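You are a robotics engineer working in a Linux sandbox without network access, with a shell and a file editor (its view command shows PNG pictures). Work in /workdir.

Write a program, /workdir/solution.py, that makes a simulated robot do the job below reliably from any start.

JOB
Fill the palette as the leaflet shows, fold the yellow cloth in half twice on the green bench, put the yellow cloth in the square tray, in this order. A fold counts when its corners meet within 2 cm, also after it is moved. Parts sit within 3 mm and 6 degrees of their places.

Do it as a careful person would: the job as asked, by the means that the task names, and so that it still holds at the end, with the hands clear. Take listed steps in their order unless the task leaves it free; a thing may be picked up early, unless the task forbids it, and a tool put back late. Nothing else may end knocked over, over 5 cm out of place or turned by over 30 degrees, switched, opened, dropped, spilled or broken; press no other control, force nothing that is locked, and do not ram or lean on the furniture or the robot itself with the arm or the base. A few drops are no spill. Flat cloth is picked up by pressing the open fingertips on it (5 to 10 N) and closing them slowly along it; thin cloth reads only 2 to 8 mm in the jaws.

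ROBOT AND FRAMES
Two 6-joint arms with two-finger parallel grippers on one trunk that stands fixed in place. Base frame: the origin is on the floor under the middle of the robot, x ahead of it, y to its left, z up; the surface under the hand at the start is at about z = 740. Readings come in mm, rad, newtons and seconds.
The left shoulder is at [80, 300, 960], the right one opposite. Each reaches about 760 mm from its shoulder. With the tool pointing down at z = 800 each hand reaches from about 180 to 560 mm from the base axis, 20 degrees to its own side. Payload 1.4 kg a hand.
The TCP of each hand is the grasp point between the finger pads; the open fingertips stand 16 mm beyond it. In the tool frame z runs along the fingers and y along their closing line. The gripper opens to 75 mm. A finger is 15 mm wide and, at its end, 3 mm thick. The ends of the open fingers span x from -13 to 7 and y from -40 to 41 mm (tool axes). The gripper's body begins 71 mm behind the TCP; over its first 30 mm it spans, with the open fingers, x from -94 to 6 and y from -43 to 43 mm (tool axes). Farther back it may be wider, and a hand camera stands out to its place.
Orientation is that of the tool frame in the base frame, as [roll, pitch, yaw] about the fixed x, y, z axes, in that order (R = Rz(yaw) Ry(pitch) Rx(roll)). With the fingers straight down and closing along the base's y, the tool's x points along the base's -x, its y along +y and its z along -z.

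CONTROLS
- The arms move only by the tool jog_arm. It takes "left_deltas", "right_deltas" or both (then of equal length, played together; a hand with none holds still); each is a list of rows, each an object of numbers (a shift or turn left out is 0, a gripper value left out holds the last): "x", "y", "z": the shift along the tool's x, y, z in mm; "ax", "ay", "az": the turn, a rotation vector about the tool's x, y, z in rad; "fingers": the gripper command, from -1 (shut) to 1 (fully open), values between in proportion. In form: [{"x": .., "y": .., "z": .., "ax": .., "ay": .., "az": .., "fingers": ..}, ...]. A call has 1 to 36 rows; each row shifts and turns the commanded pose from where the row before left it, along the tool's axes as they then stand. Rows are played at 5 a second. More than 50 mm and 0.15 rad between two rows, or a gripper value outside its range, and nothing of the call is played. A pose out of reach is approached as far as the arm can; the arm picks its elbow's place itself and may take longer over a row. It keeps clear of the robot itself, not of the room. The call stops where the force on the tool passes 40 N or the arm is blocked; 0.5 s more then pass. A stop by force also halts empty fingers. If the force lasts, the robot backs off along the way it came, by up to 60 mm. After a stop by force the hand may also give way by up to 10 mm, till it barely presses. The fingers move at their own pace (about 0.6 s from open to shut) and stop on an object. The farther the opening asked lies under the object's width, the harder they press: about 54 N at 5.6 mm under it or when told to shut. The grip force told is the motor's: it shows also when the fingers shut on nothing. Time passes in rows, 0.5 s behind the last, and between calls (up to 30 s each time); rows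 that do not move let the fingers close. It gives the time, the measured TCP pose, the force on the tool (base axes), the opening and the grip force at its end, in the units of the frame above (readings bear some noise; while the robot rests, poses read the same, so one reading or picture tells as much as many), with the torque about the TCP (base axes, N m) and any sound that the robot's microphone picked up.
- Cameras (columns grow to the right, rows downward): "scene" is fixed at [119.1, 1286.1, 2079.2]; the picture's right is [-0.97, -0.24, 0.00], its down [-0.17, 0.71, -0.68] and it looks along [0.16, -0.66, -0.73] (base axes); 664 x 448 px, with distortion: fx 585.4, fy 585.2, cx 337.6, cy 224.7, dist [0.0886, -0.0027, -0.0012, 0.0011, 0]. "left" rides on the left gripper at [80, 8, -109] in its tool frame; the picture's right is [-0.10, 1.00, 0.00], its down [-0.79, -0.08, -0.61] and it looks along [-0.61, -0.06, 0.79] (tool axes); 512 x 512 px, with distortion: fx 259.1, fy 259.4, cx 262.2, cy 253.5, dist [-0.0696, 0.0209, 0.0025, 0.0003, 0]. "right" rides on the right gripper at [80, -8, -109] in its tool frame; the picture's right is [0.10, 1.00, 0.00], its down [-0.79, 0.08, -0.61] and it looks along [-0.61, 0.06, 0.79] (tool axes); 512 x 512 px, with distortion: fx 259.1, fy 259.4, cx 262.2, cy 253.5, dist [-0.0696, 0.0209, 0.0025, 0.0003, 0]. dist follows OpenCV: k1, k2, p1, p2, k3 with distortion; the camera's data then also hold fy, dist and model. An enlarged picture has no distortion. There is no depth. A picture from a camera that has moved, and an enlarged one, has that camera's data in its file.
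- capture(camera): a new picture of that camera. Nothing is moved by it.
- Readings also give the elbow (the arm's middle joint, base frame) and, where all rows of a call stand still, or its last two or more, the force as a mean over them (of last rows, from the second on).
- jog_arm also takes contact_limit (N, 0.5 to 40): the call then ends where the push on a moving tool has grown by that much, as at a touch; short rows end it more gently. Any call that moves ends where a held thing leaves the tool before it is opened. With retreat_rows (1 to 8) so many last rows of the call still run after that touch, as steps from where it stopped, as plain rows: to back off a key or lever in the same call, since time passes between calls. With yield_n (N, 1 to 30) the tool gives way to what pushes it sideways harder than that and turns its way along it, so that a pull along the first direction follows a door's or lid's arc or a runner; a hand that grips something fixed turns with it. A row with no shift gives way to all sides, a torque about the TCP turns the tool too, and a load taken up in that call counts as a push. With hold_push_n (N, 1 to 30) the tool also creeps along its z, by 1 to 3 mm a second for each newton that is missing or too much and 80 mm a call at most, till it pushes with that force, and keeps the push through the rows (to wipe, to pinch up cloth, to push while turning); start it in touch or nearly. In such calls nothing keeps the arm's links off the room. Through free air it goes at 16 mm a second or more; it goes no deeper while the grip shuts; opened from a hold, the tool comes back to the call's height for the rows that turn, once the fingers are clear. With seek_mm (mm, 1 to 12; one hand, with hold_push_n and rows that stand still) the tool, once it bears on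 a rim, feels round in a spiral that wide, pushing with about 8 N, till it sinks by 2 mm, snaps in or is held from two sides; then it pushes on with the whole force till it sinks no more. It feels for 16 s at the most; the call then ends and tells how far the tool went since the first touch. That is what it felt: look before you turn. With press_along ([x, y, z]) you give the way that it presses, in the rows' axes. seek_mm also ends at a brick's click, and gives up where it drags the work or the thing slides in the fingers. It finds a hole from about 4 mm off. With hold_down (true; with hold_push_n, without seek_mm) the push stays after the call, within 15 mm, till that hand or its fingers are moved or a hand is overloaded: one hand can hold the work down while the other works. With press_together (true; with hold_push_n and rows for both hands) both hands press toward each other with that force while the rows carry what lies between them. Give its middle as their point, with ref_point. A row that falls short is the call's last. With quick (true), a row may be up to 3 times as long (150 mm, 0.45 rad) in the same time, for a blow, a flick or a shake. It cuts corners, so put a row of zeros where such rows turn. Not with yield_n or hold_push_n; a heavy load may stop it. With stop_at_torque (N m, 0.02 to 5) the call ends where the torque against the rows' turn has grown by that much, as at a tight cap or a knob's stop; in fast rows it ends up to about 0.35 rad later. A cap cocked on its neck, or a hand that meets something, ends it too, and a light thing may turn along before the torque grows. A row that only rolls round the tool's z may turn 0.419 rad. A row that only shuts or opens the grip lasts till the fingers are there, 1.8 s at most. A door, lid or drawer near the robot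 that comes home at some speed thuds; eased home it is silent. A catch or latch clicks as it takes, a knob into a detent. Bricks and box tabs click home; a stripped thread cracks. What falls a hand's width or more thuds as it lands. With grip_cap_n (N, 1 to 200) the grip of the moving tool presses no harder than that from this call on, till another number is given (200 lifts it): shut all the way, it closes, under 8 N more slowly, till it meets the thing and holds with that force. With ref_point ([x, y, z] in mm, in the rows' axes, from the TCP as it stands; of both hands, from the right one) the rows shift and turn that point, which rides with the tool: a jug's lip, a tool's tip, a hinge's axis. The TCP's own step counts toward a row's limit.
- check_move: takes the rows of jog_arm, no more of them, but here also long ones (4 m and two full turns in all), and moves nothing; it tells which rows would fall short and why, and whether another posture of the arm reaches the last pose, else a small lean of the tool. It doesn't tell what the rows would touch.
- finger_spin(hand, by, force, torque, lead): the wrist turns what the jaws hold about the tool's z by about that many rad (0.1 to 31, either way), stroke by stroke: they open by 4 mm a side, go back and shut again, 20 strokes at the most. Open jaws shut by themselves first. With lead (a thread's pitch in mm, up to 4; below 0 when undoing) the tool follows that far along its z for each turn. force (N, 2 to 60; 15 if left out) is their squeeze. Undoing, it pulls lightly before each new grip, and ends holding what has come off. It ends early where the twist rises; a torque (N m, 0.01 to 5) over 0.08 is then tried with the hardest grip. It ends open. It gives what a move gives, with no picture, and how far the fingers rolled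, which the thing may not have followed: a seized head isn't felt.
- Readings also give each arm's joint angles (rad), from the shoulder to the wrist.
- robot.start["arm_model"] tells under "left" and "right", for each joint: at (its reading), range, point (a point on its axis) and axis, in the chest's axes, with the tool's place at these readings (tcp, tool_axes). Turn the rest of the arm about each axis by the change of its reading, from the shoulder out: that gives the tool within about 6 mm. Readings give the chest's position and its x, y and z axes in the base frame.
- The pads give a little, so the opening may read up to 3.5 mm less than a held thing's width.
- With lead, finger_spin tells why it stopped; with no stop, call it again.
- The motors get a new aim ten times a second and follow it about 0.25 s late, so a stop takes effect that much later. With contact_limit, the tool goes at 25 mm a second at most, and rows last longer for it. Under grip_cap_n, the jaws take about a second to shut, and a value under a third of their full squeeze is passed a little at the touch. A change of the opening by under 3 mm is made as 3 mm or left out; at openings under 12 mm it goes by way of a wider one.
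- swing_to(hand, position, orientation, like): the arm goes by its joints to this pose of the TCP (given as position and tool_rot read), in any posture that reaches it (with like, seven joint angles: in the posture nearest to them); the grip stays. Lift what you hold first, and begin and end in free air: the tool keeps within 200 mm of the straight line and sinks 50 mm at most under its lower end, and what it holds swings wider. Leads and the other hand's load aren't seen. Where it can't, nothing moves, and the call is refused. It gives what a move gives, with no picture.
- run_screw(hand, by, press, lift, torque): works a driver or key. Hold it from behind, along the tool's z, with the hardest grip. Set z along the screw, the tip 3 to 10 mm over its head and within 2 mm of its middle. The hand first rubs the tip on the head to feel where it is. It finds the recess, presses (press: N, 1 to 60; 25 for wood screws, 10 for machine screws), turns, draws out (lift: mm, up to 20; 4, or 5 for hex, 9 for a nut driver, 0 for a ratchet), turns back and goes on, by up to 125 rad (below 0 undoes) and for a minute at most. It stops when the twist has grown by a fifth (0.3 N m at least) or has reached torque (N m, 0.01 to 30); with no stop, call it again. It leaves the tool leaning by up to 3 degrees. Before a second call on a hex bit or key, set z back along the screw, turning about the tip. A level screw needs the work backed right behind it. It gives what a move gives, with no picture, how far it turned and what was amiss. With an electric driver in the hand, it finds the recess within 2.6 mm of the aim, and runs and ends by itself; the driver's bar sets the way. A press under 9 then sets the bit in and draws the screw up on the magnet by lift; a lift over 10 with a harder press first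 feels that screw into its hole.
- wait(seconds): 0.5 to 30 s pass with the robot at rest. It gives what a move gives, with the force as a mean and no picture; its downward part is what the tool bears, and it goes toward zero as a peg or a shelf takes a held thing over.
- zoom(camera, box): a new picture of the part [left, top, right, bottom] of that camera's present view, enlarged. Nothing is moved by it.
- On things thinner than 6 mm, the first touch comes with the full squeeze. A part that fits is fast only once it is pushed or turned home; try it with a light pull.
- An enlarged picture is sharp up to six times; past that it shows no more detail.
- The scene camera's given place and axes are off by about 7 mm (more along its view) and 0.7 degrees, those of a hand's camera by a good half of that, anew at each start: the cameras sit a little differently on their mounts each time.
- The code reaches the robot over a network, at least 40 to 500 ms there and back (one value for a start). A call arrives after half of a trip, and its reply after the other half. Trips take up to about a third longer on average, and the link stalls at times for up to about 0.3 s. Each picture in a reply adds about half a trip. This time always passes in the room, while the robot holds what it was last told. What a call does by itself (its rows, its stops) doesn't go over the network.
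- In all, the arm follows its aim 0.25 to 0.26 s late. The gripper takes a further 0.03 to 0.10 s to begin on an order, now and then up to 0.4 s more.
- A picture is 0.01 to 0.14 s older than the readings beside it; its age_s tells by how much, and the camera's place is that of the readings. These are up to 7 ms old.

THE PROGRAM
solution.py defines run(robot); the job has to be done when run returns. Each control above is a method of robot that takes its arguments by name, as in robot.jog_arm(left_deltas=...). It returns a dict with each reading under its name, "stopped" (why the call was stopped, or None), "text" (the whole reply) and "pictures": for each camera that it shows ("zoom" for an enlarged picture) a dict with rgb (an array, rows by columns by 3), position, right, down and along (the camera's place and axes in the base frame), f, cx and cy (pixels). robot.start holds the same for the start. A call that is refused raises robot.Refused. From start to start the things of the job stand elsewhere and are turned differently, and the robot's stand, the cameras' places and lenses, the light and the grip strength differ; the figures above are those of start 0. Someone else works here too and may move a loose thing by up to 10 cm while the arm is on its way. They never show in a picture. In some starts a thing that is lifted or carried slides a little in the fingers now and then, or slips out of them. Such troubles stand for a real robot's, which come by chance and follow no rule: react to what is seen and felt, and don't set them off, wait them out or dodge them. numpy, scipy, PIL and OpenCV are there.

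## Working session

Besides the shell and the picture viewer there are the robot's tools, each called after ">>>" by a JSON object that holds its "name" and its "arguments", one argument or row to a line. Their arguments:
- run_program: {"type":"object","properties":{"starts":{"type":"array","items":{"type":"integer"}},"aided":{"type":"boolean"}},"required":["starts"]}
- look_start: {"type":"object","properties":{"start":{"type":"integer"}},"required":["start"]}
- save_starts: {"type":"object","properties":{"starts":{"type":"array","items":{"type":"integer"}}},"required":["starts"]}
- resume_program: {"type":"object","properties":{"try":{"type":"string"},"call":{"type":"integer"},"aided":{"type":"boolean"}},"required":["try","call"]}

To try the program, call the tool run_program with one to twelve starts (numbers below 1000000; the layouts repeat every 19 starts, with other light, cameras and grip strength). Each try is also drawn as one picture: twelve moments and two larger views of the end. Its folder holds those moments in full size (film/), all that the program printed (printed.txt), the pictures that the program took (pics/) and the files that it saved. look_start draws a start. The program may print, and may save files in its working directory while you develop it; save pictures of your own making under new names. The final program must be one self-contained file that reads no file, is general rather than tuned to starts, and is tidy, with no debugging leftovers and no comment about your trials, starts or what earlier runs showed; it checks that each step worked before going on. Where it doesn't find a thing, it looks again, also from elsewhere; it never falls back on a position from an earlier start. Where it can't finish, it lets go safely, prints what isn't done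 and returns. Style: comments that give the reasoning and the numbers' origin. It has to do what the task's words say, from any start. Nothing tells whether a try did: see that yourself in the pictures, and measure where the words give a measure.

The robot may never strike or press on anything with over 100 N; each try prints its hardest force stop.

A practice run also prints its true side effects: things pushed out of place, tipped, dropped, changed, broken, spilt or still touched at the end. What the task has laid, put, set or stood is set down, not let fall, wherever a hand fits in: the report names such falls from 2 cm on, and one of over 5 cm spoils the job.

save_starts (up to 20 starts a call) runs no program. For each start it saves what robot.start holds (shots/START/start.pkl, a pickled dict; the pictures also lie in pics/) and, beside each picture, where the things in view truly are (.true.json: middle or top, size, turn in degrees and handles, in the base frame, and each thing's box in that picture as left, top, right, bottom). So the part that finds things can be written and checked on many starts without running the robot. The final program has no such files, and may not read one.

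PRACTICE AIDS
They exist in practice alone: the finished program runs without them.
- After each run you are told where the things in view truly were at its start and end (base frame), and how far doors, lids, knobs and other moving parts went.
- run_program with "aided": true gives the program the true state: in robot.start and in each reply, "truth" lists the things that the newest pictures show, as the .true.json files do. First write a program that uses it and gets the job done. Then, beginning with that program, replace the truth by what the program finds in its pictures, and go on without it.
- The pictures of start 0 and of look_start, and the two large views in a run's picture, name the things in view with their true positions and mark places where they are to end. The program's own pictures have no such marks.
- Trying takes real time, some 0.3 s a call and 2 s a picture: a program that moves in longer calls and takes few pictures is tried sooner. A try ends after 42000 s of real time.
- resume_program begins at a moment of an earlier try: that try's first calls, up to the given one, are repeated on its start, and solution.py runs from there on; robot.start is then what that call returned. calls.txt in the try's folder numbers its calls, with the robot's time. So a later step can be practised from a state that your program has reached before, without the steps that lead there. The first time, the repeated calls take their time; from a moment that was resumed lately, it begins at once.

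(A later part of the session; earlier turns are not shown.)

```bash
cd /workdir; sed -n 1,420p src/70_fold.py
```

```text
# ------------------------------------------------------------------ spreading and folding the cloth

PRESS = 7.0   # N, within the 5 to 10 that flat cloth needs
BEYOND = 6.0  # the outer finger stands on the bench this far beyond the cloth, and ploughs its rim into the jaws
ASIDE = 25.0  # an edge is held this far from its corner
FLAP = {"left": 29.0, "right": 23.0}  # so much cloth lies ahead of the jaws once it has unrolled from them
STAGGER = 4.0  # the top layer is laid this far to the left, for in the second fold it has the shorter way
LAYER = 1.0   # the cloth's thickness under a finger
ONE_LAYER = 2.85  # a loop of one layer reads 1.6 to 2.8 mm in the jaws
PARTINGS = np.array([level(angle) for angle in np.pi / 2 + 0.15 * np.arange(-8, 9)])
# More lean toward the other hand, and lean away from the robot.
EASINGS = sorted(((lean, out) for lean in np.arange(-5, 8) / 10 for out in np.arange(10) / 10), key=lambda easing: abs(easing[0]) + easing[1])


def extents(arm, T):
    """How far a hand, its wrist and its shoulder reach toward the other arm's side, for each of the PARTINGS."""
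    wrist = apply(arm.read_of(T), -WRIST_TO_TCP)
    along = arm.side * np.vstack([apply(T, hand_points(42)), wrist, arm.base]) @ PARTINGS.T
    along[-2:] -= 75  # with a gap of 35 mm, the wrists stay 10 mm farther apart than the robot demands
    return -along.min(0)


class Hold:
    """Where the fingertips are to stand at an end of the cloth, and along which heading the jaws close there."""

    def __init__(self, end, turn):
        """At a flat corner they plough the edge that leaves its diagonal at `turn`; anything else they take from both sides."""
        self.end = end
        self.lean = self.floor = None  # the hand's lean, and the fingertips' height as read on the bench
        if end.flat:
            self.opening, self.aside, self.across, self.along = 36.0, ASIDE, heading(end.inward) - turn, level(heading(end.inward) + turn)
        else:
            self.opening, self.aside, self.across, self.along = 44.0, 13.0, heading(end.inward) + np.pi / 2, end.inward
        self.tips = end.point + self.along * self.aside + level(self.across) * (self.opening / 2 - BEYOND) * end.flat

    def moved_by(self, view):
        """How far from its place a picture from close by shows the end; None if it isn't there."""
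        end = self.end
        last = outermost(view, end.point + UP * end.height, -end.inward, 32)
        if last is not None and not end.flat:
            places = yellow_near(view, last, 36) - last
            aside = places[places @ end.inward < 17] @ level(self.across)
            last = last + level(self.across) * (aside.min() + aside.max()) / 2
            self.opening = np.clip(np.ptp(aside) + 14, 34, 56)
        return None if last is None else at_height(last - end.point, 0)


class Folder:
    """Spreads the cloth between palette and tray, folds it twice and lays it in the tray."""

    def __init__(self, rig, palette):
        self.rig, self.palette, self.chance = rig, palette, np.random.default_rng(0)
        self.bench = self.tray = self.tray_home = self.cloth = None
        self.place = None  # the middle of the spread cloth
        self.hem = None    # the x of the folded cloth's near edge
        self.line = None   # the y midway between the hands that hold it
        self.holds = {}
        self.used = []     # places where the jaws have just let go of the cloth
        self.far_next = False
        self.folded = self.in_tray = False  # well or not
        self.misses = 0    # rounds of spreading since the cloth last lay open

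    # ---- making room

    def look_round(self):
        self.bench = survey(self.rig, self.palette)
        self.tray = find_tray(self.bench.views)
        note('tray', self.tray[:3, 3], round(heading(self.tray[:3, 0]), 2), 'true', TRUTH['square tray']['centre'], TRUTH['square tray']['yaw'], 'log', len(LOG))  #dev

    def move_tray(self, goal, within, turn):
        """Slides the tray till it is seen to stand near a pose; it may swivel in the jaws on its way."""
        for _ in range(5):
            miss = inverse(goal) @ self.tray
            left_over = wrap(4 * heading(miss[:3, 0])) / 4
            if norm(miss[:3, 3]) < within and abs(left_over) < turn:
                return
            note('slide to', goal[:3, 3], round(heading(goal[:3, 0]), 2))  #dev
            try:
                slide_tray(self.rig, self.bench, self.tray, pose(goal[:3, 3], rot_z(-left_over) @ self.tray[:3, :3]))
            except Disturbed:
                note('TROUBLE slide', traceback.format_exc()[-200:])  #dev
                self.put_down()
            self.look_round()
        raise Disturbed("the tray doesn't go where it is wanted")

    def make_room(self):
        """Chooses where the cloth is to lie, and slides the tray to the right of that place."""
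        self.look_round()
        bench, points = self.bench, Bench.grid.points(BENCH)
        if self.place is None:
            self.tray_home = self.tray
            self.hem = max(bench.near + 35, 285)  # nearer than that, a hand's camera meets the robot
            x, y = points[..., 0], points[..., 1]
            off_tray = np.abs(apply(inverse(self.tray), points)[..., :2]).max(2) > TRAY_HALF + 25
            board = ndimage.binary_opening(bench.wood & off_tray & (bench.to_cloth > 12), iterations=4)
            left_end = y[(bench.palette | board) & (x > 240) & (x < self.hem + SIDE) & (y > 0)].min(initial=400)
            middle = min(left_end - SIDE / 2 - 10, 65)
            # Where the leaflet stands close, the open cloth has to lie nearer than the folded one.
            far = bench.far[abs(y[:, 0] - middle) < SIDE / 2].min()
            self.place = np.array([np.clip(far - SIDE - 10, max(bench.near + 35, 245), self.hem) + SIDE / 2, middle, BENCH])
        # The tray's middle stays 50 mm from the bench's end, which pictures show up to 15 mm too far out.
        aside = max(bench.right_end + 65, min(self.place[1] - SIDE / 2 - 75 - TRAY_HALF, self.tray[1, 3]))
        note('room', self.place, 'end', round(bench.right_end))  #dev
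        self.move_tray(pose([self.hem + 86, aside, TRAY_FLOOR]), 22, 0.14)

    # ---- taking hold

    def ways_to(self, arm, hold):
        """The poses, each with its cost, in which the fingers come down on a hold beside the palette and the tray."""
        ways = []
        for turn in (0, 0.2, -0.2) if hold.end.flat else (0, 0.3, -0.3, 0.6, -0.6, 0.9, -0.9):
            for cost, T in stances(self.bench, arm, hold.tips, hold.across + turn):
                fingers = apply(T, finger_points(hold.opening))
                on_palette = within(*apply(inverse(self.palette), fingers).T[:2], np.add(PALETTE_HALF, 3))
                on_wall = abs(np.abs(apply(inverse(self.tray), fingers)[:, :2]).max(1) - TRAY_HALF + 3) < 8
                if not (on_palette | on_wall).any():
                    ways.append((cost + 0.9 * abs(turn), T))
        return ways

    def grips_for(self, holds):
        """The cheapest stances ({arm: pose}) for holds ({arm: Hold}) that leave a gap between the hands, or None."""
        arms, costs, poses = self.rig.arms, [], []
        tips = [holds[arm].tips if arm in holds else tips_of(arm.pose) for arm in arms]
        for arm in arms:
            # Each hand has to face the other one, or the edge between them twists.
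            line = unit(tips[1] - tips[0]) * arm.side
            ways = [(cost, T) for cost, T in self.ways_to(arm, holds[arm]) if level(yaw_of(T)) @ line > -0.2] if arm in holds else [(0, arm.pose)]
            costs.append([cost for cost, _ in ways])
            poses.append([T for _, T in ways])
        if not all(poses):
            return None
        reach = [np.array([extents(arm, T) for T in each]) for arm, each in zip(arms, poses)]
        cost = np.add.outer(*costs)
        cost[(reach[0][:, None] + reach[1][None]).min(2) > -35] = np.inf
        best = np.unravel_index(cost.argmin(), cost.shape)
        return {arm: each[index] for arm, each, index in zip(arms, poses, best) if arm in holds} if cost[best] < np.inf else None

    def pairs(self):
        """Pairs of ends, the likeliest neighbouring corners first: (holds, 1 if the cloth lies on the robot's side of them, else -1)."""
        cloth, pairs = self.cloth, []
        ends = cloth.ends()
        for left, right in ((a, b) for a in ends for b in ends if a.point[1] > b.point[1] + 60):
            line = right.point - left.point
            beyond = np.mean((cloth.points - left.point) @ np.cross(UP, line) > 0)
            # Neighbours are at most a side apart, and have most of the cloth on one side of their line.
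            cost = 3.5 * max(0, min(beyond, 1 - beyond) - 0.2) + 4 * (norm(line) > SIDE + 25) - norm(line) / 180
            cost += 1.2 * max(0, abs(heading(line) + np.pi / 2) - 0.4)
            # A pleat or twist that was held only falls out when the cloth hangs from its other ends.
            cost += sum(0.9 * any(norm(end.point - point) < 70 for point in self.used) - end.merit for end in (left, right))
            cost += 0.2 * min(self.misses, 3) * self.chance.normal()  # the same choice might lead to the same heap again
            way = 1 if beyond < 0.5 else -1
            # Laid down away from the robot, the cloth turns its untouched corners to the hands.
            pairs.append((cost - 0.25 * way, {self.rig.left: Hold(left, way * np.pi / 4), self.rig.right: Hold(right, -way * np.pi / 4)}, way))
        return [pair[1:] for pair in sorted(pairs, key=lambda pair: pair[0])]

    def catch(self, arm, T, hold):
        """Pinches an end of the cloth, after a close look at it, till the jaws hold it."""
        rig = self.rig
        for _ in range(3):
            rig.move(arm, above(arm, BENCH + 40, T), opening=hold.opening)
            moved = hold.moved_by(rig.look(arm, hold.end.point, 140))
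            note('  sight', arm.name, hold.end.flat, hold.end.point, moved, 'true', min(own() - hold.end.point, key=norm), 'log', len(LOG) - 1)  #dev
            if moved is None:
                self.used.append(hold.end.point)
                raise Disturbed("the cloth isn't where it was")
            hold.tips, hold.end.point = hold.tips + moved, hold.end.point + moved
            T = (self.grips_for({arm: hold}) or {arm: eased(arm, shifted(T, moved))})[arm]
            if norm(rot_vector(T[:3, :3].T @ arm.pose[:3, :3])) > 0.2:
                rig.move(arm, above(arm, BENCH + 40, T))
            pinch(rig, arm, T, hold.opening, PRESS)
            slid, w0 = tips_of(arm.pose) - tips_of(T), arm.width  #dev
            hold.floor, hold.aside = tips_of(arm.pose)[2], (tips_of(arm.pose) - hold.end.point) @ hold.along
            rig.play({arm: [above(arm, BENCH + 22, arm.pose)]}, step=10)
            note('  pinch', arm.name, 'slid', slid, 'w', w0, arm.width, 'lean', round(np.arccos(-T[2, 2]), 2), 'yaw', round(yaw_of(T) / DEG), 'held', min(apply(inverse(arm.pose), own()), key=norm))  #dev
            if arm.width > 1.2:
                hold.lean = np.arcsin(T[:3, 2] @ level(yaw_of(T)))
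                self.holds[arm] = hold
                return
            rig.fingers([arm], 30, 2)
            rig.move(arm, above(arm, BENCH + 40, arm.pose), step=15)
            hold.tips, hold.opening = hold.tips + (level(hold.across) if hold.end.flat else hold.end.inward) * 3, hold.opening + 6
        raise Disturbed("the jaws don't catch the cloth")

    def take(self, holds):
        """Brings the hands in from their own sides and takes the holds, the doubtful one first; tells whether they get at them."""
        grips = self.grips_for(holds)
        if grips is None:
            return False
        note('TAKE', [(a.name, bool(h.end.flat), round(float(h.end.merit), 1), int(norm(own() - h.end.point).argmin()), round(norm(own() - h.end.point).min())) for a, h in holds.items()])  #dev
        wide = {arm: arm.within_reach(shifted(T, [0, arm.side * 50, 110])) for arm, T in grips.items()}
        self.rig.move_both({arm: [above(arm), wide[arm], above(arm, BENCH + 70, T)] for arm, T in grips.items()}, opening=40)
        for arm in sorted(grips, key=lambda arm: holds[arm].end.flat):
            self.catch(arm, grips[arm], holds[arm])
        return True

    def let_go(self, arms, opening=30):
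        self.rig.fingers(arms, opening, 2)
        self.rig.move_both({arm: [above(arm, tips_of(arm.pose)[2] + 45, arm.pose)] for arm in arms}, step=20)

    def put_down(self):
        """After a mishap: lowers what the hands still hold onto the middle of the bench, and lets go of it."""
        rig = self.rig
        holding = [arm for arm in rig.arms if arm.opening == 0 and arm.width > 0.3 and tips_of(arm.pose)[2] > BENCH + 60]
        if holding:
            half = np.clip(self.span() / 2, 120, 135) if len(holding) == 2 else 0
            if len(holding) == 1:
                rig.fingers([rig.other(holding[0])], 30, 2)
                step_aside(rig, rig.other(holding[0]), 150)
            rig.play({arm: [arm.within_reach(leaning(arm, self.place + [x, arm.side * half, up], -arm.side * (np.pi / 2 if half else 0), 0.03))
                            for x, up in ((-100, 240), (60, 25))] for arm in holding}, step=30)
        rig.fingers(rig.arms, 30, 2)
        for arm in sorted(rig.arms, key=lambda arm: -tips_of(arm.pose)[2]):
            step_aside(rig, arm, 50)

    def span(self):
        return norm(tips_of(self.rig.left.pose) - tips_of(self.rig.right.pose))

    def offset(self):
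        """How far the middle of the held edge lies to the left of the point midway between the hands."""
        return sum(arm.side * hold.aside for arm, hold in self.holds.items()) / 2

    def holding(self, arm, tips, along=0.0):
        """A hand's pose with the cloth between it and the other one; the held edge is square to the heading `along`."""
        for more, out in EASINGS:
            T = on_tips(tips, rot_y(-out) @ hand_down(along - arm.side * np.pi / 2, max(self.holds[arm].lean, 0.1) + more))
            if self.bench.allows(arm, T, BENCH + 38, 0.05, 0) and extents(arm, T)[len(PARTINGS) // 2] + arm.side * self.line < -17:
                return T
        raise Disturbed("the cloth's place is out of reach")

    def carry(self, half, *stations, step=25, **options):
        """Both hands go through stations (x, height over the bench), `half` to each side of the line."""
        self.rig.move_both({arm: [self.holding(arm, np.array([x, self.line + arm.side * half, BENCH + up])) for x, up in stations]
                            for arm in self.rig.arms}, step=step, loaded=True, **options)
        if min(arm.width for arm in self.rig.arms) < 0.3:
            raise Disturbed("the cloth slipped out of a hand")

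    def hang(self, x):
        """Lifts the cloth clear of the bench and draws its held edge out; gives half the distance between the hands."""
        rig, holds = self.rig, self.holds.values()
        self.line = self.place[1] - self.offset()
        # Between two flat corners the edge's length is known, and it needn't be pulled taut.
        most = SIDE / 2 + (3 - np.mean([hold.aside for hold in holds])) * all(hold.end.flat for hold in holds)
        half = np.clip(self.span() / 2 - 8, 80, most)
        middle = np.mean([tips_of(arm.pose) for arm in rig.arms], axis=0)
        rig.move_both({arm: [above(arm, BENCH + 70, arm.pose)] for arm in rig.arms}, step=25)
        self.carry(half, (np.clip(middle[0], 330, 430), 190), (x, SIDE + 5), step=35)
        # The joints give about 1.5 mm a newton, so hands that stay 5 mm behind pull with some 3 N.
        while half - self.span() / 2 < 5.5 and half < most:
            half = min(half + 13, most)
            self.carry(half, (x, SIDE + 5))
        report('  hang'); note('  half', round(self.span() / 2), round(most), [round(h.aside) for h in holds])  #dev
        return min(half, self.span() / 2 + 1)

    # ---- spreading

    def swing(self, half, hem, way, *stations):
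        """Swings the hanging cloth down away from the robot (way 1) or toward it, so that it trails out flat behind x = hem."""
        self.carry(half, (hem - way * 30, 310), step=35)
        self.rig.wait(0.5)
        # A hem that touches down steeply or slowly may roll under.
        self.carry(half, *[(hem + way * along, up) for along, up in ((60, 275), *stations)], step=45, quick=True)

    def lay_out(self, half, way):
        """Lays all of the hanging cloth down, and lets go; a far hem is kept within easy reach."""
        hem = self.place[0] - SIDE / 2 if way > 0 else min(self.place[0] + SIDE / 2, 565)
        self.swing(half, hem, way, (190, 150), (250, 65))
        self.carry(half, (hem + way * 280, 30), step=30)
        report('  laid')  #dev
        self.used = [tips_of(arm.pose) for arm in self.rig.arms]
        self.let_go(self.rig.arms)

    def peel(self, arm, length):
        """Draws the held near corner up and outward, till the edge that showed as `length` has unrolled; takes its other corner."""
        rig, other, start = self.rig, self.rig.other(arm), at_height(tips_of(arm.pose), BENCH)
        out = np.clip(2 * (SIDE - length) - 55, 50, 170)  # a fold rolls half as far as its upper layer goes

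        def draw(*stations):
            rig.move(arm, *[arm.within_reach(on_tips(start + [x, arm.side * y, up], hand_down(-arm.side * 1.27, lean)))
                            for x, y, up, lean in stations], step=25)

        draw((10, 0, 70, 0.15))
        for out in (out, min(out + 50, 195)):
            # The last step lets the end of the edge sink back onto the bench.
            draw((35, out, 185, 0.3), (35, out + 40, 115, 0.35))
            guess = at_height(tips_of(arm.pose), BENCH) - [45, arm.side * 200, 0]
            rig.move(other, leaning(other, guess + [50, other.side * 60, 130], 0.0), opening=JAW)
            tips = [tip for tip in tips_in(rig.look(other, guess, 280)) if norm(tip.point - guess) < 110 and tip.inward @ level(arm.side * np.pi / 4) > 0.5]
            report('  peeled'); note('   guess', guess, [(tip.point, round(tip.doubt, 1)) for tip in tips], 'log', len(LOG) - 1); scene_at(rig, guess + [120, 0, 0], 550)  #dev
            tip = min(tips, key=lambda tip: tip.doubt, default=None)
            # An edge that hangs out in full ends 205 to 235 mm from the hand.
            if tip and (tip.doubt < 1.2 or norm(tip.point - tips_of(arm.pose)) > 205):
                break
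        if tip:
            # The holding hand leans away, to make room for the other one.
            rig.move(arm, arm.within_reach(on_tips(tips_of(arm.pose), hand_down(-arm.side * 1.27, 0.6))), step=25)
        if tip is None or not self.take({other: Hold(End(at_height(tip.point, BENCH), tip.inward, 1, tip.doubt < 1.2), arm.side * np.pi / 4)}):
            raise Disturbed("no second corner comes out of the cloth")

    def take_edge(self):
        """If the cloth lies about open, takes its near edge or else its far one by the corners; gives the way to lay it, or None."""
        rig, frame = self.rig, self.cloth.frame()
        if self.cloth.area < 0.58 * SIDE ** 2:
            return None

        def corners_at(*points):
            corners = {arm: self.cloth.corner_near(point, 55) for arm, point in zip(rig.arms, points)}
            corners = {arm: corner for arm, corner in corners.items() if corner and corner.doubt < 3}
            return corners, corners[rig.right].point - corners[rig.left].point if len(corners) == 2 else unit(points[1] - points[0]) * 250

        def hold(arm, corner, inward, way):
            return Hold(End(corner.point, inward, 1, True, corner.height), way * arm.side * np.pi / 4)

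        def take_both(corners, line, way):
            return self.take({arm: hold(arm, corner, level(heading(line) - way * (np.pi / 2 - arm.side * np.pi / 4)), way) for arm, corner in corners.items()})

        (near, line), (far, far_line) = corners_at(frame[3], frame[0]), corners_at(frame[2], frame[1])
        if abs(norm(line) - SIDE) < 20 and take_both(near, line, -1):
            return -1
        # Hung from its far corners, the cloth drops what is turned under at its near ones. The two means take turns.
        self.far_next = not self.far_next
        if self.far_next and norm(far_line) > 255 and take_both(far, far_line, 1):
            return 1
        # One side is rolled under or pleated. The end of that fold looks like a corner, but stands higher and grips thicker.
        for arm in sorted(near, key=lambda arm: near[arm].height + 2 * near[arm].doubt):
            rig.move(rig.other(arm), above(rig.other(arm)), parked(rig.other(arm)))
            if self.take({arm: hold(arm, near[arm], near[arm].inward, -1)}):
                if arm.width < ONE_LAYER:
                    self.peel(arm, norm(line))
                    return -1
                self.let_go([arm])
        return None

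    def spread(self):
        """Hangs the cloth up by two ends. If they are clean corners it is folded, else laid out; tells whether it was folded."""
        way = self.take_edge() or next((way for holds, way in self.pairs()[:8] if self.take(holds)), None)
        if way is None:
            raise Disturbed("the hands can't get at the cloth")
        clean = way < 0 and all(hold.end.flat and arm.width < ONE_LAYER for arm, hold in self.holds.items())
        half = self.hang(self.hem if clean else self.place[0] - 100 * way)
        # An edge that falls short of its length has a pleat in one of the grips.
        if clean and half + np.mean([hold.aside for hold in self.holds.values()]) > SIDE / 2 - 10 and self.fold_once(half):
            return True
        self.lay_out(half, way)
        return False

    # ---- the first fold

    def sight_hem(self, guesses, reach):
        """The hem's corners ({arm: point}); None if one isn't there."""
        inward = unit(np.subtract(*guesses.values()))
        corners = {arm: self.sight_corner(arm, guess, inward * arm.side, np.cross(inward, UP), reach) for arm, guess in guesses.items()}
        return None if any(corner is None for corner in corners.values()) else corners

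    def over_hem(self, corners, half, *stations, step=20):
        """Both hands take their corners through stations (how far these are short of the hem's corners, height over the bench)."""
        left, right = self.rig.arms
        along = heading(corners[left] - corners[right]) - np.pi / 2
        middle = (corners[left] + corners[right]) / 2
        paths = {arm: [self.holding(arm, at_height(middle, hold.floor) + rot_z(along) @ [short + FLAP[arm.name], arm.side * half - self.offset() + STAGGER, up], along)
                       for short, up in stations] for arm, hold in self.holds.items()}
        self.rig.move_both(paths, step=step)
        return {arm: path[-1] for arm, path in paths.items()}

    def lay_hem(self, half):
        """Lays the lower half of the hanging cloth away from the robot, and comes back over it; gives the hem's corners or None."""
        arms, hem = self.rig.arms, self.hem
        self.swing(half, hem, 1, (160, 155))
        self.carry(half, (hem + 215, 100), (hem + 185, 112), (hem + 148, 110), step=24)
        report('  back')  #dev
        corners = self.sight_hem({arm: np.array([hem + 5, self.place[1] + arm.side * SIDE / 2, BENCH]) for arm in arms}, 60)
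        if corners is None:
            return None
        line = corners[arms[0]] - corners[arms[1]]
        if abs(norm(line) - SIDE) > 18 or abs(line[0]) > 55:
            note('  bad hem', line)  #dev
            return None
        # Cloth doesn't slide on cloth, so the fold has to roll to its place while the upper half is still in the air.
        self.over_hem(corners, half, (60, 98), (40, 74))
        report('  near')  #dev
        return self.sight_hem(corners, 36) or corners

    def let_unroll(self, poses, way):
        """Lets go of borders with the fingers pointing ahead, so that their loops open before their rims touch down."""
        rig = self.rig
        poses = {arm: pitched(T, -way, 0.6) for arm, T in poses.items()}
        rig.move_both({arm: [T] for arm, T in poses.items()}, step=12)
        rig.settle(poses, 2, 2)
        report('  over'); note('   tips', [tips_of(arm.pose) for arm in rig.arms], 'floor', [round(self.holds[a].floor) for a in rig.arms])  #dev
        # The hind finger stands while the jaws open.
        poses = {arm: shifted(T, T[:3, 1] * np.sign(T[:3, 1] @ way) * 18) for arm, T in poses.items()}
        rig.move_both({arm: [T] for arm, T in poses.items()}, step=18, opening=40)
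        rig.move_both({arm: [shifted(T, -T[:3, 2] * 30), above(arm, BENCH + 65, shifted(T, -T[:3, 2] * 30))] for arm, T in poses.items()}, step=15)

    def fold_once(self, half):
        """Lays the lower half of the hanging cloth on the bench and the upper half onto it; tells whether it could."""
        rig = self.rig
        TAG[0] = 'fold1'  #dev
        for _ in range(2):
            corners = self.lay_hem(half)
            if corners:
                break
            self.carry(half, (self.hem + 140, 200), (self.hem + 20, SIDE + 20), step=35)
            rig.wait(1.0)
        else:
            return False
        self.let_unroll(self.over_hem(corners, half, (20, 44), (9, 25), (0, 8), step=14), np.cross(UP, unit(corners[rig.left] - corners[rig.right])))
        report('DROPPED')  #dev
        self.corners = corners
        return True

    def pat_border(self):
        """Presses down the ridge that is left behind the top layer's border; the open fingers do two places at once."""
        rig, arm = self.rig, self.rig.left
        start, end = self.corners[arm], self.corners[rig.right]
        way = unit(start - end)
        far = np.cross(way, UP)
        rig.move(rig.right, above(rig.right), parked(rig.right))
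        for site in np.linspace(start - way * 54, end + way * 54, 3):
```

```bash
cd /workdir; sed -n 420,660p src/70_fold.py
```

```text
        for site in np.linspace(start - way * 54, end + way * 54, 3):
            rig.move(arm, *[self.sideways(arm, site + far * 38 + UP * up, way) for up in (50, 22)], opening=JAW)
            rig.play({arm: [self.sideways(arm, site + far * 28 + UP * up, way) for up in (0, 24)]}, step=8)
        rig.move(arm, above(arm, BENCH + 70))

    # ---- checking a fold, and undoing it

    def close_views(self, corner, outward, leans):
        """Pictures of a corner of the folded cloth, from outside it and from above, by the hand on its side."""
        arm = self.rig.left if outward[1] > 0 else self.rig.right
        for lean in leans:
            for turn in (0, 0.3, -0.3, 0.6, -0.6, 0.9, -0.9):
                T = above(arm, BENCH + 55, camera_on(arm, hand_down(heading(-outward) + turn, lean), corner, 190, (0, -0.35)))
                if self.bench.allows(arm, T, BENCH + 45, 0.04):
                    self.rig.move(arm, T, opening=JAW)
                    yield self.rig.look(arm, corner, 170)
                    break

    def gap_at(self, corner, outward, leans=(0.32, 0.05), hidden=()):
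        """How far apart the corners lie that ought to meet there, along with some that were seen before they were covered."""
        gaps = []
        for view in self.close_views(corner, outward, leans):
            points = stacked_corners(view, corner, outward)
            if points is None:
                gaps.append(np.inf)
                continue
            points, ray = np.vstack([points, *hidden]), unit(points[0] - view.pose[:3, 3])
            points = points - np.outer(points @ ray, ray)  # a picture doesn't tell how far away they are
            gaps.append(norm(points[:, None] - points).max())
            note('  GAP', len(LOG) - 1, round(gaps[-1]), 'seen', round(norm(points[:len(points) - len(hidden), None] - points[:len(points) - len(hidden)]).max()))  #dev
        return max(gaps, default=np.inf)

    def turn_over(self, corner, outward, way, *stations):
        """The left hand takes the top layer alone behind a corner, and carries it through stations (way gone, height)."""
        rig, arm = self.rig, self.rig.left
        seen = next((stacked_corners(view, corner, outward) for view in self.close_views(corner, outward, [0.05])), None)
        site = at_height(corner - outward * 60 if seen is None else seen[0] - outward * 42, corner[2])
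        T = stance(self.bench, arm, site, heading(way))
        if T is None:
            raise Disturbed("the hand can't get at the cloth")
        rig.move(arm, above(arm, BENCH + 55, T), opening=32)
        pinch(rig, arm, T, 32, PRESS - 1)
        note('  TOP', site, 'w', arm.width, 'held', np.round(sorted(apply(inverse(arm.pose), own()), key=norm)).tolist(), 'log', len(LOG) - 1)  #dev
        if arm.width > 1.2:
            rig.play({arm: [leaning(arm, site + UP * 45, yaw_of(T))]}, step=20)
            for go, up in stations:
                rig.move(arm, leaning(arm, at_height(site + go, BENCH + up), yaw_of(T)), step=35)
                report('   over'); scene_at(rig, self.place + [-50, 0, 60], 600)  #dev
        self.let_go([arm])

    def open_up(self):
        """Undoes the folds far enough for the cloth to be spread anew."""
        rig, frame = self.rig, self.cloth.frame()
        way = unit(frame[2] + frame[3] - frame[0] - frame[1])
        far = np.cross(way, UP)
        corner, outward = frame[3], unit(way - far)
        rig.move(rig.right, parked(rig.right))
        self.folded = False
        if self.in_tray or DEV_SHAKE():
            to = at_height(self.place - corner, 0)
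            self.turn_over(at_height(corner, TRAY_FLOOR if self.in_tray else BENCH), outward, way, (to * 0, 200), (to - far * 150, 420), (to - far * 20, 250), (to + far * 120, 30))
            return
        if norm(frame[3] - frame[0]) < 0.8 * SIDE:
            self.turn_over(corner, outward, way, (-way * 50, 95), (-way * 130, 105), (-way * 200, 60), (-way * 245, 14))
        self.turn_over(corner, outward, far, (far * 50, 95), (far * 130, 105), (far * 200, 60), (far * 240, 14))

    # ---- the second fold, and the tray

    def sideways(self, arm, tips, way, pitch=0.0, lean=0.0):
        """A hand's pose with the jaws closing along `way`, and pitched toward it; more, or leant outward, where the reach needs it."""
        for more, out in EASINGS:
            T = pitched(on_tips(tips, hand_down(heading(way) - np.pi / 2, lean + out)), way, pitch + arm.side * more)
            if more >= 0 and self.bench.allows(arm, T, BENCH + 33, 0.05, 24):
                return T
        raise Disturbed("a point is out of reach")

    def ploughing(self, arm, rim, way, opening, lean=0.0, yaw=0.0):
        """The level stance from which a hand ploughs a rim; it is turned, and at last leant, where the reach needs it."""
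        for more, turn in sorted(((more, turn) for more in np.arange(14) / 20 for turn in np.arange(-5, 5) / 10), key=lambda each: each[0] + 0.4 * abs(each[1])):
            closing = level(heading(way) + yaw + turn)
            T = on_tips(rim + closing * (opening / 2 - BEYOND - 4 * abs(yaw + turn)), hand_down(heading(closing) - np.pi / 2, lean + more))
            stroke = [pitched(shifted(T, closing * go + UP * up), -closing, tilt) for go, up, tilt in ((0, -8, 0.05), (0, 14, 0.05), (opening / 3, 0, 0.17))]
            if all(self.bench.allows(arm, each, BENCH + 10, 0.03, opening) for each in stroke):
                return T
        raise Disturbed("the cloth's rim is out of reach")

    def plough(self, arm, corner, along, way, opening, layers, least, **stance):
        """Takes all layers at the cloth's right edge, `along` it from a corner, till the jaws read `least`; `way` points into the cloth.

        Gives the corner's place, on the flat cloth, from the line that the jaws hold.
        """
        rig = self.rig
        for _ in range(3):
            rig.move(arm, above(arm, BENCH + 45, self.ploughing(arm, corner + along, way, opening, **stance)), opening=opening)
            view = rig.look(arm, corner + along, 200)
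            corner = outermost(view, corner, -unit(way + unit(along)), 65)
            rim = None if corner is None else outermost(view, corner + along, -way, 40, 8)
            if rim is None:
                raise Disturbed("the cloth isn't where it was")
            corner = at_height(corner, BENCH)
            corner = corner + way * ((rim - corner) @ way)
            note('  rim', arm.name, 'corner', corner, 'log', len(LOG) - 1); before = own()  #dev
            T = self.ploughing(arm, corner + along, way, opening, **stance)
            # The cloth stays with the inner finger from where that comes down.
            down = pinch(rig, arm, T, opening, PRESS + 2, level(yaw_of(T) + np.pi / 2), DEV_STEP(arm, layers), 2.0)
            held = at_height(corner - tips_of(down) - down[:3, 1] * opening / 2, 0)
            note('  PLOUGH', arm.name, opening, 'w', arm.width, 'down', tips_of(down) - tips_of(T), 'slid', tips_of(arm.pose) - tips_of(down), 'lean', round(np.arccos(-T[2, 2]), 2), round(yaw_of(T), 2), (own() - before)[IDX].astype(int).tolist(), 'corner', held[:2], 'held', DEV_HELD(arm))  #dev
            rig.play({arm: [above(arm, tips_of(arm.pose)[2] + 14, arm.pose)]}, step=10)
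            if arm.width > least:
                return held
            self.let_go([arm])
            opening += 4
        raise Disturbed("the jaws don't catch the cloth")

    def sight_corner(self, arm, guess, way, onward, reach):
        """Where a corner of the cloth would lie if it were flat, from its two edges; these run back from it against `way` and along `onward`."""
        view = self.rig.look(arm, guess + (onward - way) * 20, 230)
        tip = outermost(view, guess, unit(way - onward), reach)
        if tip is None:
            return None
        edges = [outermost(view, tip + along * 40, out, 35, 6) for along, out in ((-way, -onward), (onward, way))]
        note('   sight', arm.name, 'tip', tip, 'edges', edges, 'true', min(own(), key=lambda p: norm(p - tip) + p[2]), 'log', len(LOG) - 1)  #dev
        hem, side = (tip if edge is None else edge for edge in edges)
        return at_height(hem + way * ((side - hem) @ way), BENCH)

    def fold_again(self):
        """Turns the right half of the doubled cloth over onto the left half, like a page; gives the place of the corners.

        The left hand takes the two corners: it can end with its fingers pointing back along the
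        page, which then slides out of them without a bend. The right hand takes the first fold's end.
        """
        rig, frame = self.rig, self.cloth.frame()
        left, right = rig.arms
        way = unit(frame[2] + frame[3] - frame[0] - frame[1])
        far = np.cross(way, UP)
        lower = frame[3] - way * 12  # outlines show too large, and the plough drags the cloth a little
        rig.move_both({left: [above(left), self.sideways(left, frame[0] + way * 60 + far * 30 + UP * 110, way)],
                       right: [above(right), self.sideways(right, frame[1] - way * 130 + UP * 110, way, 0, -0.3)]}, opening=40)
        corner = self.plough(left, frame[0], far * DEV_ALONG, way, DEV_BITE, 2, 2.35)
        starts = {left: at_height(tips_of(left.pose), BENCH)}
        rig.move(left, self.sideways(left, starts[left] + way * 8 + UP * 28, way, 0.15), step=12)
        report('  lifted'); note('   held', DEV_HELD(left)); rig.look(left, starts[left] + corner * 0.6, 130)  #dev
        # Pitched to the left, this hand makes room for the other one. It draws the fold's end along a little.
        rig.move(left, self.sideways(left, starts[left] + way * 30 + UP * 34, way, 0.68, 0.1), step=12)
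        self.plough(right, frame[1] + (way - far) * 20, -far * 20, way, 38, 2, 1.2, lean=-0.2)
        starts[right] = at_height(tips_of(right.pose), BENCH) + far * 15
        # From the corners to each hand, once the page lies flat.
        holds = {left: way * (corner @ way + DEV_FLAP2) - far * (corner @ far - 1), right: far * DEV_SPAN - way * DEV_SHORT_R}
        # How each hand is pitched and leant, at the start and at the end.
        turns = {left: np.array([(0.68, 0.1), (DEV_PITCH, 0.0)]), right: np.array([(-0.55, -0.2), (-0.7, 0.1)])}

        def over(short, up):
            """The hands' poses `short` of where the cloth in their jaws would end on the lower corners."""
            share = 1 - short / (SIDE - 64)
            return {arm: self.sideways(arm, start + share * (lower + holds[arm] - start) + UP * max(up, 26 * (arm is right)), way,
                                       *turns[arm][0] + share * (turns[arm][1] - turns[arm][0])) for arm, start in starts.items()}

        def go(*stations, step=22):
            rig.move_both({arm: [over(*station)[arm] for station in stations] for arm in rig.arms}, step=step)
            if min(left.width, right.width) < 1:
                raise Disturbed("the cloth slipped out of a hand")

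        go((210, 60), step=15)
        report('  up'); note('   held', DEV_HELD(left))  #dev
        # The fold rolls only one way, so the page stays slack till the lower corners have been seen.
        go((170, 88), (130, 96), (95, 88), (70, 80), (50, 62), (34, 46))
        seen = self.sight_corner(left, lower, way, far, 40)
        report('  close'); note('   lower', lower, 'seen', seen, 'holds', holds[left][:2], 'held', DEV_HELD(left))  #dev
        lower = lower if seen is None or norm(seen - lower) > 30 else seen
        go((14, 26), (0, DEV_H2), step=12)
        rig.settle(over(0, DEV_H2), 2, 2)
        report('  over'); note('   tips', [tips_of(arm.pose) for arm in rig.arms], 'pitch %.2f %.2f' % (left.pose[:3, 2] @ way, right.pose[:3, 2] @ way)); rig.look(left, lower, 180)  #dev
        # The hind finger stands while the jaws open, and the fold's end unrolls ahead of it.
        T = right.within_reach(shifted(right.pose, right.pose[:3, 1] * 8))
        rig.move(right, T, step=8, opening=22)
        rig.move(right, right.within_reach(shifted(T, UP * 45 - way * 15)), right.within_reach(shifted(T, UP * 90 - way * 110)), step=20)
        report('  right off')  #dev
        left.aim = left.read
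        T = shifted(left.pose, -left.pose[:3, 1] * 7)
        rig.move(left, T, step=7, opening=17)
        rig.move(left, shifted(T, way * 34 + UP * 12), shifted(T, way * 50 + UP * 50), step=10)
        report('  free'); rig.look(left, lower, 180)  #dev
        rig.move_both({left: [above(left, BENCH + 100)], right: [above(right), parked(right)]})
        return lower - way * 3  # the bottom corner lies a little short of the one above it

    def smooth(self, arm, corner, outward):
        """Brushes a corner that stands up down from inside, and presses the kink behind it flat."""
        rig = self.rig
        T = stance(self.bench, arm, corner - outward * 24, heading(outward))
        if T is None:
            return
        back = shifted(T, -outward * 35)
        rig.move(arm, above(arm, BENCH + 60), arm.within_reach(shifted(back, UP * 60)), opening=0)
        rig.move(arm, shifted(back, UP * 24), shifted(T, UP * 14), step=14)
        rig.send({arm: [row([0] * 3, [0] * 3, 0)] * 7}, hold_push_n=4, press_along=(-UP @ T[:3, :3]).tolist())
        arm.aim = arm.read
        report('  patting'); note('   tips', tips_of(arm.pose))  #dev
        rig.move(arm, above(arm, BENCH + 60, arm.pose), step=20)

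    def put_in_tray(self):
        """Brings the tray up to the folded cloth, and draws the cloth over the wall by its last fold, where no corner is.

        Both ends of the fold are held: a loose end rolls along the bench, and takes the top layer with it.
        """
        rig, frame = self.rig, self.cloth.frame()
        left, right = rig.arms
        way = unit(frame[2] + frame[3] - frame[0] - frame[1])
        goal = pose(at_height((frame[0] + frame[1]) / 2 - way * (TRAY_HALF + 32), TRAY_FLOOR), rot_z(heading(way) - np.pi / 2))
        goal[0, 3] = max(goal[0, 3], self.bench.near + TRAY_HALF - 15)
        rig.move(left, above(left), parked(left))
        self.move_tray(goal, 14, 0.1)
        self.in_tray = True
        far = np.cross(way, UP)
        rig.move_both({left: [self.sideways(left, frame[1] + way * 150 + UP * 110, way, 0.2)],
                       right: [self.sideways(right, frame[0] + far * 30 + UP * 110, way)]}, opening=40)
        self.plough(right, frame[0], far * 26, way, DEV_BITE4, 2, 2.0, yaw=-0.2)
        starts = {right: at_height(tips_of(right.pose), BENCH)}
        report('  first on')  #dev
        # Pitched to the right, this hand makes room for the other one. It draws out what the plough has pushed together.
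        rig.move(right, self.sideways(right, starts[right] - way * 24 + UP * 28, rot_z(-0.2) @ way, -0.95, 0.03), step=12)
        report('  pitched')  #dev
        self.plough(left, frame[1] + way * 10, -far * 28, way, DEV_BITE4, 2, 2.0, lean=-0.17, yaw=-0.3)
        starts[left] = at_height(tips_of(left.pose), BENCH)
        inside = at_height(self.tray[:3, 3] - way * 56 - (starts[left] + starts[right]) / 2, 0)

        def go(*stations):
            rig.move_both({right: [self.sideways(right, starts[right] + share * inside + UP * up, way, -0.7 + 0.2 * share, 0.05) for share, up in stations],
                           left: [self.sideways(left, starts[left] + share * inside + UP * up, way, 0.35 + 0.2 * share, -0.1 + 0.2 * share) for share, up in stations]}, step=18)

        for tag, stations in zip(('  lifted', '  wall', '  inside', '  laid'), DEV_WAY):
            go(*stations)
            report(tag); scene_at(rig, tips_of(right.pose) + [-40, 50, -30], 330)  #dev
        note('   tips', [tips_of(arm.pose) for arm in rig.arms], 'pitch %.2f %.2f' % (left.pose[:3, 2] @ way, right.pose[:3, 2] @ way), 'tray', self.tray[:3, 3], TRUTH['square tray']['centre'], 'w', left.width, right.width)  #dev
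        self.let_go(rig.arms, 26)
        draw_back(rig)
```

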